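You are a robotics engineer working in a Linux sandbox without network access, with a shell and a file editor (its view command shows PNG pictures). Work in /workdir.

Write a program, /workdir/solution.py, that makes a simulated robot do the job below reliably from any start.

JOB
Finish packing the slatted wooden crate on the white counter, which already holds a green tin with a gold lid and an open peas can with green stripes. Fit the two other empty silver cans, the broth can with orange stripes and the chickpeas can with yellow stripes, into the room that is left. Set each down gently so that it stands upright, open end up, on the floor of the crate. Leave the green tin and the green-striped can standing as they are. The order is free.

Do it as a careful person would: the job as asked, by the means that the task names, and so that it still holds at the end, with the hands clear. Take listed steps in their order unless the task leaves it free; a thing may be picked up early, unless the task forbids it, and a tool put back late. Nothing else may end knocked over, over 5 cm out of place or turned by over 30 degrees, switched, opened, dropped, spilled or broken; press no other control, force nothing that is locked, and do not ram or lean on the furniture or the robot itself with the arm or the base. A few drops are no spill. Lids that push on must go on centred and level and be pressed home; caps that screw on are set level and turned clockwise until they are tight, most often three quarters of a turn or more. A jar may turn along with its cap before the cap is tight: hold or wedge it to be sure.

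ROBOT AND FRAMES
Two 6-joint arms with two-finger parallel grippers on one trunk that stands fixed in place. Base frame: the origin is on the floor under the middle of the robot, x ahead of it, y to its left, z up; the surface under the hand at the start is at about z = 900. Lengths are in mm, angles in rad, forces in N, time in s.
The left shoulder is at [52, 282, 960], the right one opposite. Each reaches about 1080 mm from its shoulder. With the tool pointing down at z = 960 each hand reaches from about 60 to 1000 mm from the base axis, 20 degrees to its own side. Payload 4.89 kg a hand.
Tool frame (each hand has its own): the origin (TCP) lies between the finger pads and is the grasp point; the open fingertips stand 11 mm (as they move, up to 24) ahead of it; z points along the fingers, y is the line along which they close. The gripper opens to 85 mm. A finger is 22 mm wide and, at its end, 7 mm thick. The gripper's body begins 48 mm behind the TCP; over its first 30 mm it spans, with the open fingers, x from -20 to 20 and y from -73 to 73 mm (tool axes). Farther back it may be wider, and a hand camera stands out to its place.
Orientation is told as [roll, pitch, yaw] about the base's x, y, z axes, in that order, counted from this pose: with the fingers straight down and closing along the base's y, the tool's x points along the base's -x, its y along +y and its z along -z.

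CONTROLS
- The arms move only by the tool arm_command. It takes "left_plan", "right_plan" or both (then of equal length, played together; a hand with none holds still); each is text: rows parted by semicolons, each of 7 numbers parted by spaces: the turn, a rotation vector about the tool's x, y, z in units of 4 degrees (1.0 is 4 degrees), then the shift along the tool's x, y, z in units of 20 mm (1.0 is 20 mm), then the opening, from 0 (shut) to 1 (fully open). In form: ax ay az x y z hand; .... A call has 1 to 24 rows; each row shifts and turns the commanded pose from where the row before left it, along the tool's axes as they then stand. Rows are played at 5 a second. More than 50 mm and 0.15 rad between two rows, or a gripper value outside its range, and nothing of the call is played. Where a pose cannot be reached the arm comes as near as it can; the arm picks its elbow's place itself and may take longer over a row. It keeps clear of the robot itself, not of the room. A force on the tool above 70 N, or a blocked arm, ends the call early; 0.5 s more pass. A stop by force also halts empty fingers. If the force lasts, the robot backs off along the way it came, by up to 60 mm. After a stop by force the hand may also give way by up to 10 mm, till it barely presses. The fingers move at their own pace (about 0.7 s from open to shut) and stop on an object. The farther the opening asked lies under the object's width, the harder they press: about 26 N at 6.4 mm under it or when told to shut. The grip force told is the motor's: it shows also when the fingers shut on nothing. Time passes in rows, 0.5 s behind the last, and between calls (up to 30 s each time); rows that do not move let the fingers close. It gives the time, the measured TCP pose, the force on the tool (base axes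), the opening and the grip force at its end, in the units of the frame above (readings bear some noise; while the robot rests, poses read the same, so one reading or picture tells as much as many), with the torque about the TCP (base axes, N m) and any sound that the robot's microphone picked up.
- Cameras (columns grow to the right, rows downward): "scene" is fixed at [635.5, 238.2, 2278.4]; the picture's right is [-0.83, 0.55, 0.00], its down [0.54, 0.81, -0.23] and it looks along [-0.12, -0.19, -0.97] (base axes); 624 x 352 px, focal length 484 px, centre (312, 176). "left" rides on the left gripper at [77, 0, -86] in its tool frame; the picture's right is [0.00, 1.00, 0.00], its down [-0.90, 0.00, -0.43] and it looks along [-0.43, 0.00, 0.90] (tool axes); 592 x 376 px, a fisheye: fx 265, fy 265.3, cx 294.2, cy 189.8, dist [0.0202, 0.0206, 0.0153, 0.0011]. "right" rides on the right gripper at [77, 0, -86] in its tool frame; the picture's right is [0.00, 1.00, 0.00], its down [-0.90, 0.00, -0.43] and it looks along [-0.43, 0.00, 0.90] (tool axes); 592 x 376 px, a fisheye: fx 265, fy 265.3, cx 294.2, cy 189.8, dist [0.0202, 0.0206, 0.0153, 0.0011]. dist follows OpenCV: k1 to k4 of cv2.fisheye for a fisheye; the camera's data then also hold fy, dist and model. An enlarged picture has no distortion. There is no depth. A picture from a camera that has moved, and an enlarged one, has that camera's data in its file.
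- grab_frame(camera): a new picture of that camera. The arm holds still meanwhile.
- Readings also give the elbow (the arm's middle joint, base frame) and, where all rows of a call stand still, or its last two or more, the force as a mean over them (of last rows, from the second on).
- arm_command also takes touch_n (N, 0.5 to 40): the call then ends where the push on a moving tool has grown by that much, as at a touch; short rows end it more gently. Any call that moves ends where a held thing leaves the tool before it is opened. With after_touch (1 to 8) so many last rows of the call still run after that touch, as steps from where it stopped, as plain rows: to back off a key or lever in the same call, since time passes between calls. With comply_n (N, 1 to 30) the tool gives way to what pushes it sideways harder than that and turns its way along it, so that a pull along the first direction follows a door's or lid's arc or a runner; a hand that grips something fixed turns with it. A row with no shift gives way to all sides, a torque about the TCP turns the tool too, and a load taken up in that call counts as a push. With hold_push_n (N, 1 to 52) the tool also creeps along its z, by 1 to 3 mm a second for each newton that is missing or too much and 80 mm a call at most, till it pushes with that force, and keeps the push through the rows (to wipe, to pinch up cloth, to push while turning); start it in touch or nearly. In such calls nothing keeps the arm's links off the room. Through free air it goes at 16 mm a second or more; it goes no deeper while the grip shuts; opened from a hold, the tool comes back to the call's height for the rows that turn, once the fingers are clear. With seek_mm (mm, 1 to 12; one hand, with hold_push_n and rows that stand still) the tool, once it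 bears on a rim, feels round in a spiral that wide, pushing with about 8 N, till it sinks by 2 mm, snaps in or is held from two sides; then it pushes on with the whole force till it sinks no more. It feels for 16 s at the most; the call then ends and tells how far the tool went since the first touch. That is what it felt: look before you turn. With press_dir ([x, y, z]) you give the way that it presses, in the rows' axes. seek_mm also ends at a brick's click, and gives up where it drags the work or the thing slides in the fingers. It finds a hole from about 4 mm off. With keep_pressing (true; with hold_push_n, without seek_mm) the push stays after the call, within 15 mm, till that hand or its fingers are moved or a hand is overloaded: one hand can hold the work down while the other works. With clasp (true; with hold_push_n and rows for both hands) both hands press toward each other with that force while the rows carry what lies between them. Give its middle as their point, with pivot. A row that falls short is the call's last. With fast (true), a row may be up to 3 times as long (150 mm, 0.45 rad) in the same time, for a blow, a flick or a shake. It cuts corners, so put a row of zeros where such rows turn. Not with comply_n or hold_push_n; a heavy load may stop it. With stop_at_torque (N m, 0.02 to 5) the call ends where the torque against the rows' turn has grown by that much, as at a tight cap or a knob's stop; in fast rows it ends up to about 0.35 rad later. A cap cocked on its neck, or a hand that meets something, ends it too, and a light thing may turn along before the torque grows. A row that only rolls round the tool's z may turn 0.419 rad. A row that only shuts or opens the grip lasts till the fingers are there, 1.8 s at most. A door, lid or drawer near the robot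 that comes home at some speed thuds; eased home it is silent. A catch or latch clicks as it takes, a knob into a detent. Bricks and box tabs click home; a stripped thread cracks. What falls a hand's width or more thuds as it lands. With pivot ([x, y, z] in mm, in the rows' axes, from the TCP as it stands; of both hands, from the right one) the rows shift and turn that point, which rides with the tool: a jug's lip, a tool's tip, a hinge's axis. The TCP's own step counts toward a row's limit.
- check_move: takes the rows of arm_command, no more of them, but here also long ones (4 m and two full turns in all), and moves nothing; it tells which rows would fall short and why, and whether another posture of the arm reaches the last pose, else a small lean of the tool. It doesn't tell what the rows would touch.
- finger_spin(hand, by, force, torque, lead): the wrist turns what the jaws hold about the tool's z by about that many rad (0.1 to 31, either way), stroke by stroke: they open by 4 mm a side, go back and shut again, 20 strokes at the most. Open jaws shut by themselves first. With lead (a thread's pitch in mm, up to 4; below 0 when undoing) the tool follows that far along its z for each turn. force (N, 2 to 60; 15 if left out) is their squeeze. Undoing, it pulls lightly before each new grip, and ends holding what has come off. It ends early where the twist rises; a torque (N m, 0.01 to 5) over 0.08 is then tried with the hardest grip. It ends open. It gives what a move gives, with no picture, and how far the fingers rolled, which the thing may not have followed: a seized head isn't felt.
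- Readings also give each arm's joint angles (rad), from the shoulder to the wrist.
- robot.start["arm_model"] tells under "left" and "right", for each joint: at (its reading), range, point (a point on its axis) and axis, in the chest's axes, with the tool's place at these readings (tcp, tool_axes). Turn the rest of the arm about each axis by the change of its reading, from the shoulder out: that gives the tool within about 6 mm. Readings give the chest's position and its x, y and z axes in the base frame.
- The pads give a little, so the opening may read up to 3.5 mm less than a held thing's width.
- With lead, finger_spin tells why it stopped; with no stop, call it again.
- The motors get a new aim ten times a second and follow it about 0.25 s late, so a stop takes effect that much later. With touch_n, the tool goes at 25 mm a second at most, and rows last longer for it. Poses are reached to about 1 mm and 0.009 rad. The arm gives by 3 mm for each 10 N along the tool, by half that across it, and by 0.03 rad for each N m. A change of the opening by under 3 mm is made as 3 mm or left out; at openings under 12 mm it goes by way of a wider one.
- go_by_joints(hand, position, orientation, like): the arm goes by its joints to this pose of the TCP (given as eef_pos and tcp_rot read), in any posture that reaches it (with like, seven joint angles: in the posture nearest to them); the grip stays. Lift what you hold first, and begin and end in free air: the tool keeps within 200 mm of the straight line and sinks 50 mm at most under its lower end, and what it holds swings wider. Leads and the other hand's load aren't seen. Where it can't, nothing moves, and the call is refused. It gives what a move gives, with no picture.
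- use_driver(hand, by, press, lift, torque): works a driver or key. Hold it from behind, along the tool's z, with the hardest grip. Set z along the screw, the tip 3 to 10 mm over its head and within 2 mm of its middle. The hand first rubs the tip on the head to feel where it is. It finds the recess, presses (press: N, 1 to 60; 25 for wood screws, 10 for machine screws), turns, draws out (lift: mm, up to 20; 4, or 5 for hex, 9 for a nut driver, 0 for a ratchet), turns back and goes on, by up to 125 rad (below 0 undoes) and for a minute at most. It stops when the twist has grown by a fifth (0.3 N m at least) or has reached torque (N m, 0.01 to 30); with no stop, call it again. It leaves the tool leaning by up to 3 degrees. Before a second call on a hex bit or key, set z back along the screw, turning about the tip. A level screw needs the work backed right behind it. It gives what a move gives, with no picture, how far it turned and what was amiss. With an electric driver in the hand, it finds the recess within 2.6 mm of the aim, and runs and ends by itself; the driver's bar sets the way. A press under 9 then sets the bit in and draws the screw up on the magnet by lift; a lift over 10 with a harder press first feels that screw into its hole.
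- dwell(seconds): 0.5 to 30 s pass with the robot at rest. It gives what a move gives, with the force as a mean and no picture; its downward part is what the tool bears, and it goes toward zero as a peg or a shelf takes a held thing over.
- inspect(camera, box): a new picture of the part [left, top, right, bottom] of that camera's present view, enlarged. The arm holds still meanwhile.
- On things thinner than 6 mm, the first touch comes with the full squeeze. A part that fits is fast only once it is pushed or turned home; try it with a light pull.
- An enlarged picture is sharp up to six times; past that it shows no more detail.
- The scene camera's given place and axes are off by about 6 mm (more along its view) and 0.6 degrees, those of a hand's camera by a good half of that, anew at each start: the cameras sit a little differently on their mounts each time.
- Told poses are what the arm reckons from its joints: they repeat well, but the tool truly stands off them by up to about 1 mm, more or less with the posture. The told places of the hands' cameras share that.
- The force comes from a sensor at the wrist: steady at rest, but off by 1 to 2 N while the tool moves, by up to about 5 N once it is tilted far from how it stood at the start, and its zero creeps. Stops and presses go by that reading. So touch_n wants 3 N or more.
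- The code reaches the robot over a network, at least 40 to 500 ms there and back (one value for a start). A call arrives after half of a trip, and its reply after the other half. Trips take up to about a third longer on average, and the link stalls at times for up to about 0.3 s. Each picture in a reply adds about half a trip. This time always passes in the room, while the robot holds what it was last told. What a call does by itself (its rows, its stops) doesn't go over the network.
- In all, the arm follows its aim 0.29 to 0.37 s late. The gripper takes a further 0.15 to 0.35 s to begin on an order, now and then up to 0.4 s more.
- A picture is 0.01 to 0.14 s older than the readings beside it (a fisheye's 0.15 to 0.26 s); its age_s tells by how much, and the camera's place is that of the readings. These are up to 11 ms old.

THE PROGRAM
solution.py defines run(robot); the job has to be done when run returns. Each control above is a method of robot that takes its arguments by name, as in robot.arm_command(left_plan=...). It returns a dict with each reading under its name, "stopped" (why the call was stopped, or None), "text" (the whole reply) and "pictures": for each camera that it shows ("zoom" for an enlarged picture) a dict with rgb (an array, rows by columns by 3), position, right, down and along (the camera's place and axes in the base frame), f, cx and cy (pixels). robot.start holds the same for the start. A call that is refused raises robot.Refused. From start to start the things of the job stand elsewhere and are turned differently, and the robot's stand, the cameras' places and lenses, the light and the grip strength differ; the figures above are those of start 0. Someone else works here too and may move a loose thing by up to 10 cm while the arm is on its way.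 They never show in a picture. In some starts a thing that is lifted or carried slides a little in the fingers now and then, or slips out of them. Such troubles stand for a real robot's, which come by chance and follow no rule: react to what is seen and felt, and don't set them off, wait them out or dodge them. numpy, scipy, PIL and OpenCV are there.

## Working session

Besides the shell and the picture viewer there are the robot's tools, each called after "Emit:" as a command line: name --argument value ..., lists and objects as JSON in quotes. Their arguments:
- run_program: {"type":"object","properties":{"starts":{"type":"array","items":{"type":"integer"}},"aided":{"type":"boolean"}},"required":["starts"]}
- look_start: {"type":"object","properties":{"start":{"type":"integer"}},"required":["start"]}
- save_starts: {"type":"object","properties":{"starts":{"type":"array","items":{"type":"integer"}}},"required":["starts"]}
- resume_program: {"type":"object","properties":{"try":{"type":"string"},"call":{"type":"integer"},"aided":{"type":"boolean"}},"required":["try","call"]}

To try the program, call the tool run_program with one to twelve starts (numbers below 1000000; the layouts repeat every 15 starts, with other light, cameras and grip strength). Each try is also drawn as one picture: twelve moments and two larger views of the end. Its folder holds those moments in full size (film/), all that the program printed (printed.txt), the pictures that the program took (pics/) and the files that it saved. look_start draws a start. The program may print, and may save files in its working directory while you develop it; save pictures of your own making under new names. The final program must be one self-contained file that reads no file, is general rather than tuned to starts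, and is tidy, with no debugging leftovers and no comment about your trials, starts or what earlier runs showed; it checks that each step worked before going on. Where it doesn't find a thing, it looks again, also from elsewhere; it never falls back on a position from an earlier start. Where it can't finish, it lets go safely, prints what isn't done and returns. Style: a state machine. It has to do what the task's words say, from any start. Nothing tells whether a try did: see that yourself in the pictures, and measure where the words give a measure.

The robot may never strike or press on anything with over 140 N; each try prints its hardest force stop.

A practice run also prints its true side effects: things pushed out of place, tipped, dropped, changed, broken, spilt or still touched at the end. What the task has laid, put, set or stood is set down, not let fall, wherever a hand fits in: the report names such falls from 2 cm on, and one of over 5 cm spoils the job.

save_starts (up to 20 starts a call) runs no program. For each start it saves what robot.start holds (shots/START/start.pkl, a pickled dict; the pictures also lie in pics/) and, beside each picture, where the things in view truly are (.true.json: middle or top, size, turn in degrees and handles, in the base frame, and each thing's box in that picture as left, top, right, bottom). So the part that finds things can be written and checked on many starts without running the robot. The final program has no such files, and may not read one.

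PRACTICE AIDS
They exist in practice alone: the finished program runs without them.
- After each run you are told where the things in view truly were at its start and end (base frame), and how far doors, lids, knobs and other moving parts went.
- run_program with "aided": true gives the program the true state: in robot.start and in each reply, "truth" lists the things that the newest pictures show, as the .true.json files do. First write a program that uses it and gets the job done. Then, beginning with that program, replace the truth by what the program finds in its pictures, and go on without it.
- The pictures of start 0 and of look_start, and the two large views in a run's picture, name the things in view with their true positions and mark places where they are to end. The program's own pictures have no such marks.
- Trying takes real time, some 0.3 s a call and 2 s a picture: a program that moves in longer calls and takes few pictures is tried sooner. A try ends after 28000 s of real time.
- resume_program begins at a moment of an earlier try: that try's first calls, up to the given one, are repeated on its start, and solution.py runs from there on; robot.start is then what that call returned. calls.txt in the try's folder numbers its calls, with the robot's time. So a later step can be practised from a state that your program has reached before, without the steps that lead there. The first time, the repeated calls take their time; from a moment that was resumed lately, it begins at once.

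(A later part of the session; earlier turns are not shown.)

```bash
cd /workdir; cat src/30_robot.py; cat dev/inject.py dev/debug.py dev/ts.py dev/lib.py
```

```text
# ---------------------------------------------------------------------------------------------
# The hands
# ---------------------------------------------------------------------------------------------

ROWS_PER_CALL = 20
FREE_STEP, CARRY_STEP, FEEL_STEP, CREEP_STEP = 40.0, 22.0, 5.0, 1.0   # mm a row
TURN_STEP = 0.13
TOUCH_FORCE = 4.0
HELD_OPENING = (66.0, 78.0)


class Hand:
    """One arm with its gripper and its camera."""

    def __init__(self, robot, side):
        self.robot, self.side = robot, side
        self.sign = 1 if side == 'left' else -1
        self.linkage = Linkage(robot.start['arm_model'][side], robot.start['chest position'])
        self.camera_offset = np.zeros(3)
        self.shut = False
        self.load = None
        self.read(robot.start, 0.0)

    def read(self, reply, near_yaw):
        position, angles = (reply[f'{self.side}_{key}'] for key in ('eef_pos', 'tcp_rot'))
        self.axes = Rotation.from_euler('xyz', angles).as_matrix() @ GRIPPER_DOWN
        self.pose = np.array([*position, angles[1], near_yaw + wrap(angles[2] - near_yaw)])
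        self.opening = reply[f'{self.side}_opening']

    def play(self, rows, near_yaw, **options):
        """Play rows of turns and shifts; True if nothing stopped them."""
        plan = '; '.join(' '.join(f'{value:.4f}' for value in (*row, not self.shut)) for row in rows)
        try:
            reply = self.robot.arm_command(**{f'{self.side}_plan': plan}, **options)
        except self.robot.Refused:
            return False
        self.read(reply, near_yaw)
        return not reply['stopped']

    def go(self, goal, step, **options):
        """Go straight to a pose, and make up for falling short; True if nothing stopped the hand."""
        for _ in range(2):
            if not self.follow(goal, step, **options):
                return False
            if self.is_at(goal):
                return True
        return False

    def follow(self, goal, step, **options):
        way = between(self.pose, goal, step, TURN_STEP * min(step / CARRY_STEP, 1) ** 0.5)
        for poses in np.array_split(way, -(-len(way) // ROWS_PER_CALL)):
            axes = np.concatenate([[self.axes], tool_axes(poses)])
            turns = Rotation.from_matrix(axes[:-1].transpose(0, 2, 1) @ axes[1:]).as_rotvec()
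            shifts = np.einsum('ni,nij->nj', np.diff([self.pose[:3], *poses[:, :3]], axis=0), axes[:-1])
            if not self.play(np.hstack([turns / np.radians(4), shifts / 20]), poses[-1, 4], **options):
                return False
        return True

    def feel(self, goal, step=FEEL_STEP):
        """Go slowly, and stop at a touch."""
        return self.go(goal, step, touch_n=TOUCH_FORCE)

    def is_at(self, pose):
        return np.all(abs(self.pose - pose) < (4, 4, 4, 0.03, 0.03))

    def travel(self, scene, goal):
        """Go round things to a pose; after a stop, go back to the last clear one."""
        route = find_route(scene, self.linkage, self.pose, goal, self.load)
        for pose in () if route is None else route:
            clear = self.pose
            if not self.go(pose, CARRY_STEP if self.load else FREE_STEP):
                if self.holds or not self.shut:
                    self.go(clear, CARRY_STEP / 2)
                return False
        return route is not None

    def grip(self, shut):
        self.shut, self.load = shut, None
        self.play(np.zeros((1, 6)), self.pose[4])

    @property
    def holds(self):
        return self.shut and HELD_OPENING[0] < self.opening < HELD_OPENING[1]

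    def look(self):
        picture = self.robot.grab_frame(camera=self.side)['pictures'][self.side]
        return View(picture, self.pose[:3], self.axes).remount(self.camera_offset)

    def check_load(self):
        """See how the can sits in the fingers now; gives how far its foot has shifted."""
        was = in_base(self.load, self.pose)
        can = find_held_can(self.look(), was) or was
        self.load = in_tool(can, self.pose)
        return np.linalg.norm(can.foot - was.foot)

    def station(self, x, y, z, pitch):
        """A pose on this hand's own side."""
        return np.array([x, self.sign * y, z, pitch, 0.0])

    @property
    def park(self):
        return self.station(420, 470, 1300, -0.2)


# ---------------------------------------------------------------------------------------------
# The job
# ---------------------------------------------------------------------------------------------

# Where a hand looks at the counter from, as (x, y to its own side, z, pitch): a set for each try.
LOOKOUTS = (((560, 380, 1300, -0.25), (560, 120, 1300, -0.15)),
            ((600, 480, 1220, -0.3), (580, 240, 1230, -0.1)),
            ((520, 300, 1200, -0.45), (600, 20, 1260, -0.35)))
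SEARCH_OFFSETS = ((0, 150), (-150, 0), (0, -150), (30, 0))
MOST_SETBACKS = 12


class State(enum.Enum):
    ORIENT = enum.auto()
    SURVEY = enum.auto()
    SEARCH = enum.auto()
    PLAN = enum.auto()
    APPROACH = enum.auto()
    GRASP = enum.auto()
    CARRY = enum.auto()
    SET_DOWN = enum.auto()
    RELEASE = enum.auto()
    PUT_BACK = enum.auto()
    GIVE_UP = enum.auto()
    DONE = enum.auto()


class Job:
    """The state machine. Each state is the method of its name, and returns the next state."""

    def __init__(self, robot):
        self.robot = robot
        self.hands = [Hand(robot, 'left'), Hand(robot, 'right')]
        self.scene = None      # without the can that is being moved, once it is gripped
        self.earlier = []      # the pictures of the last survey that found all cans standing
        self.change = None     # where the counter differs from them
        self.move = None
        self.drop = None
        self.looks = 0         # looks in a row that did not find everything
        self.setbacks = 0

    def run(self):
        state = State.ORIENT
        while state is not State.DONE:
            state = getattr(self, state.name.lower())()

    def setback(self, trouble, state):
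        print(trouble)
        self.setbacks += 1
        return state if self.setbacks < MOST_SETBACKS else State.GIVE_UP

    def look_again(self, trouble, state):
        self.looks += 1
        return self.setback(trouble, state if self.looks <= len(LOOKOUTS) else State.GIVE_UP)

    def lookouts(self, hand):
        return [hand.station(*place) for place in LOOKOUTS[self.looks % len(LOOKOUTS)]]

    def overlook(self, hand, xy, height):
        """The most upright pose at this height from which the hand looks down on a place."""
        poses = np.array([(xy[0] + 190 * pitch, xy[1], height, pitch, 0) for pitch in -0.1 * np.arange(7)])
        return poses[np.argmax(np.minimum(clearance(self.scene, hand.linkage, poses), ROOMY - 5))]

    def tour(self, hand, stations):
        """Pictures from those of the stations that the hand has room at and gets to."""
        stations = np.array(stations)
        roomy = clearance(self.scene, hand.linkage, stations) > TIGHT
        return [hand.look() for pose in stations[roomy] if hand.travel(self.scene, pose)]

    def orient(self):
        """Measure the cameras' mounts, and find the counter's corner and the crate."""
        views = []
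        for hand in self.hands:
            hand.go(hand.park, FREE_STEP)
        for hand in self.hands:
            own = []
            for pose in [*self.lookouts(hand), hand.park]:
                hand.go(pose, FREE_STEP)
                own.append(hand.look())
            hand.camera_offset = camera_offset(own)
            views += [view.remount(hand.camera_offset) for view in own]
        counter = find_counter(views)
        crate = counter and locate_crate(views, counter)
        if not crate:
            return self.look_again('The counter or the crate is not seen.', State.ORIENT)
        self.scene, self.looks = Scene(counter, crate), 0
        return State.SURVEY

    def survey(self):
        """Find the crate, the tin and all three cans."""
        views = []
        for hand in sorted(self.hands, key=lambda hand: hand.is_at(hand.park)):
            stations = self.lookouts(hand)[:2 if self.looks else 1]
            over_crate = self.overlook(hand, self.scene.crate.origin + (0, 70 * hand.sign), 1190)
            views += self.tour(hand, [over_crate, *stations[::-1], hand.park])
        scene = read_scene(views, self.scene)
        if scene and not scene.seats:
            inside = [can.centre[:2] for can in scene.cans if scene.in_crate(can.centre[:2])]
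            scene = replace(scene, seats=[scene.crate.local(inside[0])]) if len(inside) == 1 else None
        if not scene:
            return self.look_again('The crate and what it holds are not seen.', State.SURVEY)
        self.scene = scene
        if len(scene.cans) == CANS_IN_ALL:
            self.earlier = views
            return State.PLAN
        self.change = find_change(views, self.earlier, scene) if self.earlier else None
        return State.SEARCH

    def search(self):
        """Look for a can that has fallen over, from close by where the counter has changed."""
        can = None
        if self.change is not None:
            hand = min(self.hands, key=lambda hand: -hand.sign * self.change[1])
            stations = [self.overlook(hand, self.change + offset, 1130) for offset in SEARCH_OFFSETS]
            views = self.tour(hand, stations)
            hand.travel(self.scene, hand.park)
            can = views and find_lying_can(views, self.scene, self.change)
        if can:
            self.scene.cans.append(can)
        elif self.looks < len(LOOKOUTS):
            return self.look_again('A can is not seen.', State.SURVEY)
        return State.PLAN

    def plan(self):
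        """Choose the next can, the hand and the place in the crate."""
        scene = self.scene
        if len(scene.packed) == CANS_IN_ALL:
            print('Both cans stand in the crate.')
            return State.DONE
        if not scene.loose:
            return State.GIVE_UP
        for can in scene.loose:
            self.move = choose_move(scene, self.hands, can)
            if self.move:
                self.looks = 0
                return State.APPROACH
        if self.looks and len(scene.seats) > 1:
            scene.seats.pop()
            return self.setback('The can that was packed first is in the way.', State.PLAN)
        return self.look_again('No safe way to pack a can is found.', State.SURVEY)

    def approach(self):
        """Bring the open hand over the can, and aim it by a close look."""
        move, hand = self.move, self.move.hand
        for other in self.hands:
            if other is not hand and not other.is_at(other.park):
                other.travel(self.scene, other.park)
        if not hand.travel(self.scene, raised(move.grip, HOVER)):
            return self.setback('The hand did not get to the can.', State.SURVEY)
        can = find_can_again(hand.look(), move.can)
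        if can is None:
            return self.setback('The can is no longer there.', State.SURVEY)
        shift = np.linalg.norm(can.mouth - move.can.mouth)
        move.can.centre, move.can.axis = can.centre, can.axis
        move.grip = min(grip_poses(can, move.lean), key=lambda grip: abs(grip[4] - move.grip[4]))
        if shift > 15:
            return self.setback('The can has been moved.', State.PLAN)
        return State.GRASP

    def grasp(self):
        """Lower the fingers round the can, shut them and lift it."""
        hand, can, grip = self.move.hand, self.move.can, self.move.grip
        hover = raised(grip, HOVER)
        seen = hand.go(hover, FEEL_STEP) and hand.feel(grip) and find_held_can(hand.look(), can)
        if seen and np.linalg.norm(seen.centre - can.centre) < 10:
            hand.grip(True)
            if hand.holds and hand.feel(hover) and hand.holds:
                hand.load = in_tool(can, grip)
                self.scene, self.drop = self.scene.without(can), self.move.drop
                return State.CARRY
            if hand.holds:
                hand.feel(grip)
            hand.grip(False)
        hand.feel(hover)
        return self.setback('The can was not taken.', State.SURVEY)

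    def carry(self):
        """Take the can over its place."""
        hand = self.move.hand
        for _ in range(4):
            if hand.check_load() < 6 and hand.is_at(self.drop.way[-1]):
                break
            self.drop = choose_drop(self.scene, hand, self.drop.place, self.drop.floor,
                                    self.drop.way[0, 4]) or self.drop
            arrived = hand.travel(self.scene, self.drop.way[-1])
            if not hand.holds:
                hand.grip(False)
                return self.setback('The can has slipped out of the fingers.', State.SURVEY)
            if not arrived:
                return self.setback('The can did not get over its place.', State.PUT_BACK)
        return State.SET_DOWN

    def set_down(self):
        """Lower the can until it touches, and see that what it touches is the floor."""
        hand = self.move.hand
        free = hand.feel(self.drop.way[1])
        for _ in range(4):
            if not hand.holds:
                return self.setback('The can has slipped out of the fingers.', State.RELEASE)
            hand.check_load()
            can = in_base(hand.load, hand.pose)
            if can.tilt > 0.15:
                self.withdraw()
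                return self.setback('The can has swung in the fingers.', State.CARRY)
            height = can.lowest - self.drop.floor
            if not free:
                break
            free = height < 6 or hand.feel(raised(hand.pose, 5 - height))
            free = free and hand.feel(raised(hand.pose, -14), CREEP_STEP)
        if not free and height < 12:
            if self.drop.floor == CRATE_FLOOR_Z:
                self.scene.seats.append(self.scene.crate.local(can.centre[:2]))
            return State.RELEASE
        self.withdraw()
        return self.setback('The can met something on its way down.', State.PUT_BACK)

    def withdraw(self):
        """Go up along the way that the hand came down."""
        hand, (_, middle, high) = self.move.hand, self.drop.way
        if hand.pose[2] < middle[2]:
            hand.feel(raised(hand.pose, middle[2] - hand.pose[2]))
        return hand.feel(high)

    def release(self):
        """Let go and draw the hand out."""
        self.move.hand.grip(False)
        if not self.withdraw():
            return self.setback('The hand touched something on its way up.', State.SURVEY)
        return State.SURVEY

    def put_back(self):
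        """Stand the can on the counter again, to begin anew from a fresh survey."""
        hand = self.move.hand
        drop = choose_drop(self.scene, hand, self.move.can.centre[:2], COUNTER_Z, hand.pose[4])
        if drop is None:
            return State.GIVE_UP
        self.drop = drop
        return State.CARRY

    def give_up(self):
        """Set down what is held, clear the hands away and tell what is left."""
        for hand in self.hands:
            if hand.holds:
                if self.put_back() is State.CARRY:
                    hand.travel(self.scene, self.drop.way[-1]) and hand.feel(self.drop.way[1])
                top = hand.pose
                hand.feel(raised(top, COUNTER_Z - top[2]))
                hand.grip(False)
                hand.feel(top)
            if self.scene:
                hand.travel(self.scene, hand.park)
        packed = len(self.scene.packed) if self.scene else 0
        print(f'Not done: {CANS_IN_ALL - max(packed, 1)} of the two cans not seen standing in the crate.')
        return State.DONE


def run(robot):
    Job(robot).run()

# ---- development: open the fingers once in mid-carry, to practise the recovery
_INJ = dict(done=False, rng=None, calls=0)
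_getattr = _Proxy.__getattr__
def _getattr2(s, name):
    f = _getattr(s, name)
    if name != 'arm_command': return f
    def call(**k):
        if _INJ['rng'] is None:
            _INJ['rng'] = np.random.default_rng(int(s.start['pictures']['scene']['rgb'].sum()))
        key = 'left_plan' if 'left_plan' in k else 'right_plan'
        rows = [r.split() for r in k[key].split(';')]
        if _CTX['state'] == 'carry' and not _INJ['done'] and len(rows) > 4 and _INJ['rng'].random() < 0.75:
            _INJ['done'] = True
            i = _INJ['rng'].integers(0, len(rows) - 3)
            rows = rows[:i + 4]
            for r in rows[i:]: r[-1] = '1'
            _log('INJECT at row', i)
            f(**{**k, key: '; '.join(' '.join(r) for r in rows)})
            d = dict(f(**{key: '0 0 0 0 0 0 0'})); d['stopped'] = 'injected'
            return d
        return f(**k)
    return call
_Proxy.__getattr__ = _getattr2


# ---- development harness
import pickle as _pickle, time as _time
np.set_printoptions(precision=2, suppress=True, linewidth=200)
_LOG = open('log.txt', 'w')
_REC = []
_CTX = dict(state=None, truth=None, t=0, job=None)
import builtins
def _log(*a): builtins.print(*a, file=_LOG, flush=True)
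_print = builtins.print
def print(*a):
    _print('[%d]' % _CTX['t'], *a); _log('PRINT', *a)
def _cans(truth):
    return [(t['centre'], t['tilt']) for t in truth or [] if t['name'] == 'empty can']
class _Proxy:
    def __init__(s, r): s.r = r; s.start = r.start; s.Refused = r.Refused; s.n = 0
    def __getattr__(s, name):
        def call(**k):
            d = getattr(s.r, name)(**k); s.n += 1
            if 't' in d: _CTX['t'] = d['t']
            if name == 'grab_frame': _CTX['truth'] = d.get('truth')
            if name == 'arm_command':
                side = 'left' if 'left_plan' in k else 'right'
                _log('  #%d' % s.n, 't', d['t'], side, k[side + '_plan'].count(';') + 1, 'rows', k.get('touch_n', ''), d[side + '_eef_pos'], d[side + '_tcp_rot'], 'op', d[side + '_opening'], 'f', d[side + '_force'], d['stopped'] or '', d.get('sound', ''))
                if d['stopped'] or 'sound' in d['text'] or 'heard' in d['text']: _log('     TEXT', d['text'][:300].replace('\n', ' '))
            return d
        return call
_look = Hand.look
def _look2(self):
    v = _look(self)
    _REC.append(dict(side=self.side, state=_CTX['state'], pic=v.picture, tcp=v.tcp, tool=v.tool, shut=self.shut, truth=_CTX['truth'], off=self.camera_offset, step=_CTX['step']))
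    _log('  look', len(_REC) - 1, self.side, _cans(_CTX['truth']), 'cam in tool', (v.picture['position'] - v.tcp) @ v.tool)
    return v
Hand.look = _look2
def _wrap(name):
    f = getattr(Job, name)
    def g(self):
        _CTX['state'] = name; _CTX['step'] = _CTX.get('step', 0) + 1; _log(name.upper()); t = _time.process_time(); r = f(self)
        sc = self.scene
        if name == 'search': _log('  change', self.change)
        if name in ('orient', 'survey', 'search') and sc: _log('  scene', sc.counter, sc.crate, sc.tin, [(c.centre, c.axis) for c in sc.cans], [h.camera_offset for h in self.hands])
        if name == 'plan' and self.move and r is State.APPROACH:
            m = self.move; _log('  move', m.hand.side, m.grip, 'gap %.0f' % m.gap, 'drop', m.drop.place, m.drop.way.tolist() and m.drop.way[[0, 2]].ravel())
        if name in ('carry', 'set_down'): _log('  load', self.move.hand.load, self.drop.place, self.drop.gap)
        _log('  cpu %.1f' % (_time.process_time() - t))
        return r
    setattr(Job, name, g)
for _s in State:
    if _s is not State.DONE: _wrap(_s.name.lower())
_run = run
def run(robot):
    try: _run(_Proxy(robot))
    finally: _pickle.dump(_REC, open('rec.pkl', 'wb'))
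# search views: fits against truth, drawn
exec(open('/workdir/dev/lib.py').read())
import re
rows=[]; N=int(sys.argv[1])
for run in sys.argv[2:]:
    R=rec(run); steps=sorted({r['step'] for r in R if r['state']=='search'})
    log=open(f'/workdir/runs/{run}/log.txt').read()
    spots=[np.array(m.split(),float) for m in re.findall(r'change \[(.*?)\]',log)]
    m=re.findall(r'origin=array\(\[(.*?)\]\), angle=(?:np.float64\()?([-\d.e]+)',log)
    sc=Scene(*[Frame(np.array(eval(a)),float(b)) for a,b in m[2:4]])
    done=[]
    for st,spot in zip(steps,spots):
        if any(np.linalg.norm(spot-q)<40 for q in done) or len(done)>=N: continue
        done.append(spot)
        rs=[r for r in R if r['step']==st]; V=[r['view'] for r in rs]
        T=[t['centre'] for r in rs for t in tcans(r) if t['tilt']>45]
        got=find_lying_can(V,sc,spot)
        g=Can.lying(spot,912 if sc.in_crate(spot) else 900,0.); c,s=fit_can(V,g,UP,g.centre,(1.7,75,0,75))
        vd=[openness(V,Can(c.centre,k*c.axis)) for k in(1,-1)]
        print(run[-2:],len(V),'spot',spot,'true',T[:1],'fit',c.centre,c.axis,'s %.2f'%s,np.round(vd,2).tolist(),got is not None)
        ims=[]
        for r in rs:
            v=r['view']; im=r['pic']['rgb'].copy(); c=got or c
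            for u in v.project(c.mouth+36*ring(c.axis,16)): cv2.circle(im,(int(u[0]),int(u[1])),1,(255,0,0),-1)
            for u in v.project(c.foot+36*ring(c.axis,16)): cv2.circle(im,(int(u[0]),int(u[1])),1,(0,255,0),-1)
            u=v.project(c.centre); h=130
            ims.append(cv2.warpAffine(im,np.array([[1,0,u[0]-150],[0,1,u[1]-90]]),(300,180),flags=cv2.WARP_INVERSE_MAP))
        rows.append(np.hstack((ims+[0*ims[0]]*4)[:4]))
Image.fromarray(np.vstack(rows)).save('t.png')
import sys,pickle,glob,time
exec(''.join(open(f).read() for f in sorted(glob.glob('/workdir/src/[012]*.py'))))
np.set_printoptions(precision=1,suppress=True,linewidth=170)
AX=np.array([[0,1,0],[-.9026,0,-.4305],[-.4305,0,.9026]])
def mk(p,loaded=False):
    tool=np.array([p[k] for k in('right','down','along')]).T@AX
    return View(p,np.array(p['position'])-tool@[77,0,-85.3],tool)
def uniq(truth):
    o={}
    for t in truth:
        c=t.get('centre',t.get('top'))
        o[(t['name'],str(c))]=t
    return list(o.values())
from PIL import Image
def rec(run):
    R=pickle.load(open(glob.glob(f'/workdir/runs/{run}/rec.pkl')[0],'rb'))
    off={r['side']:r['off'] for r in R}
    for r in R: r['view']=View(r['pic'],r['tcp'],r['tool']).remount(off[r['side']])
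    return R
def tcans(r): return [t for t in r['truth'] or [] if t['name']=='empty can']
def show(rs,cols=3,scale=1,dots=False,out='/workdir/t.png'):
    ims=[]
    for lab,r in rs:
        im=r['pic']['rgb'].copy(); v=r['view']
        for t in tcans(r) if dots else []:
            a=np.arange(0,6.28,.5); P=np.column_stack([t['centre'][:2]+36*unit(a),0*a+t['foot_top_z'][1]])
            for u in v.project(P): cv2.circle(im,(int(u[0]),int(u[1])),1,(0,255,0),-1)
        im=cv2.resize(im,None,fx=scale,fy=scale,interpolation=cv2.INTER_AREA); cv2.putText(im,f"{lab} {r['side']} {r['state']}",(5,15),0,.5,(255,255,0)); ims.append(im)
    while len(ims)%cols: ims.append(0*im)
    Image.fromarray(np.vstack([np.hstack(ims[i:i+cols]) for i in range(0,len(ims),cols)])).save(out)
```

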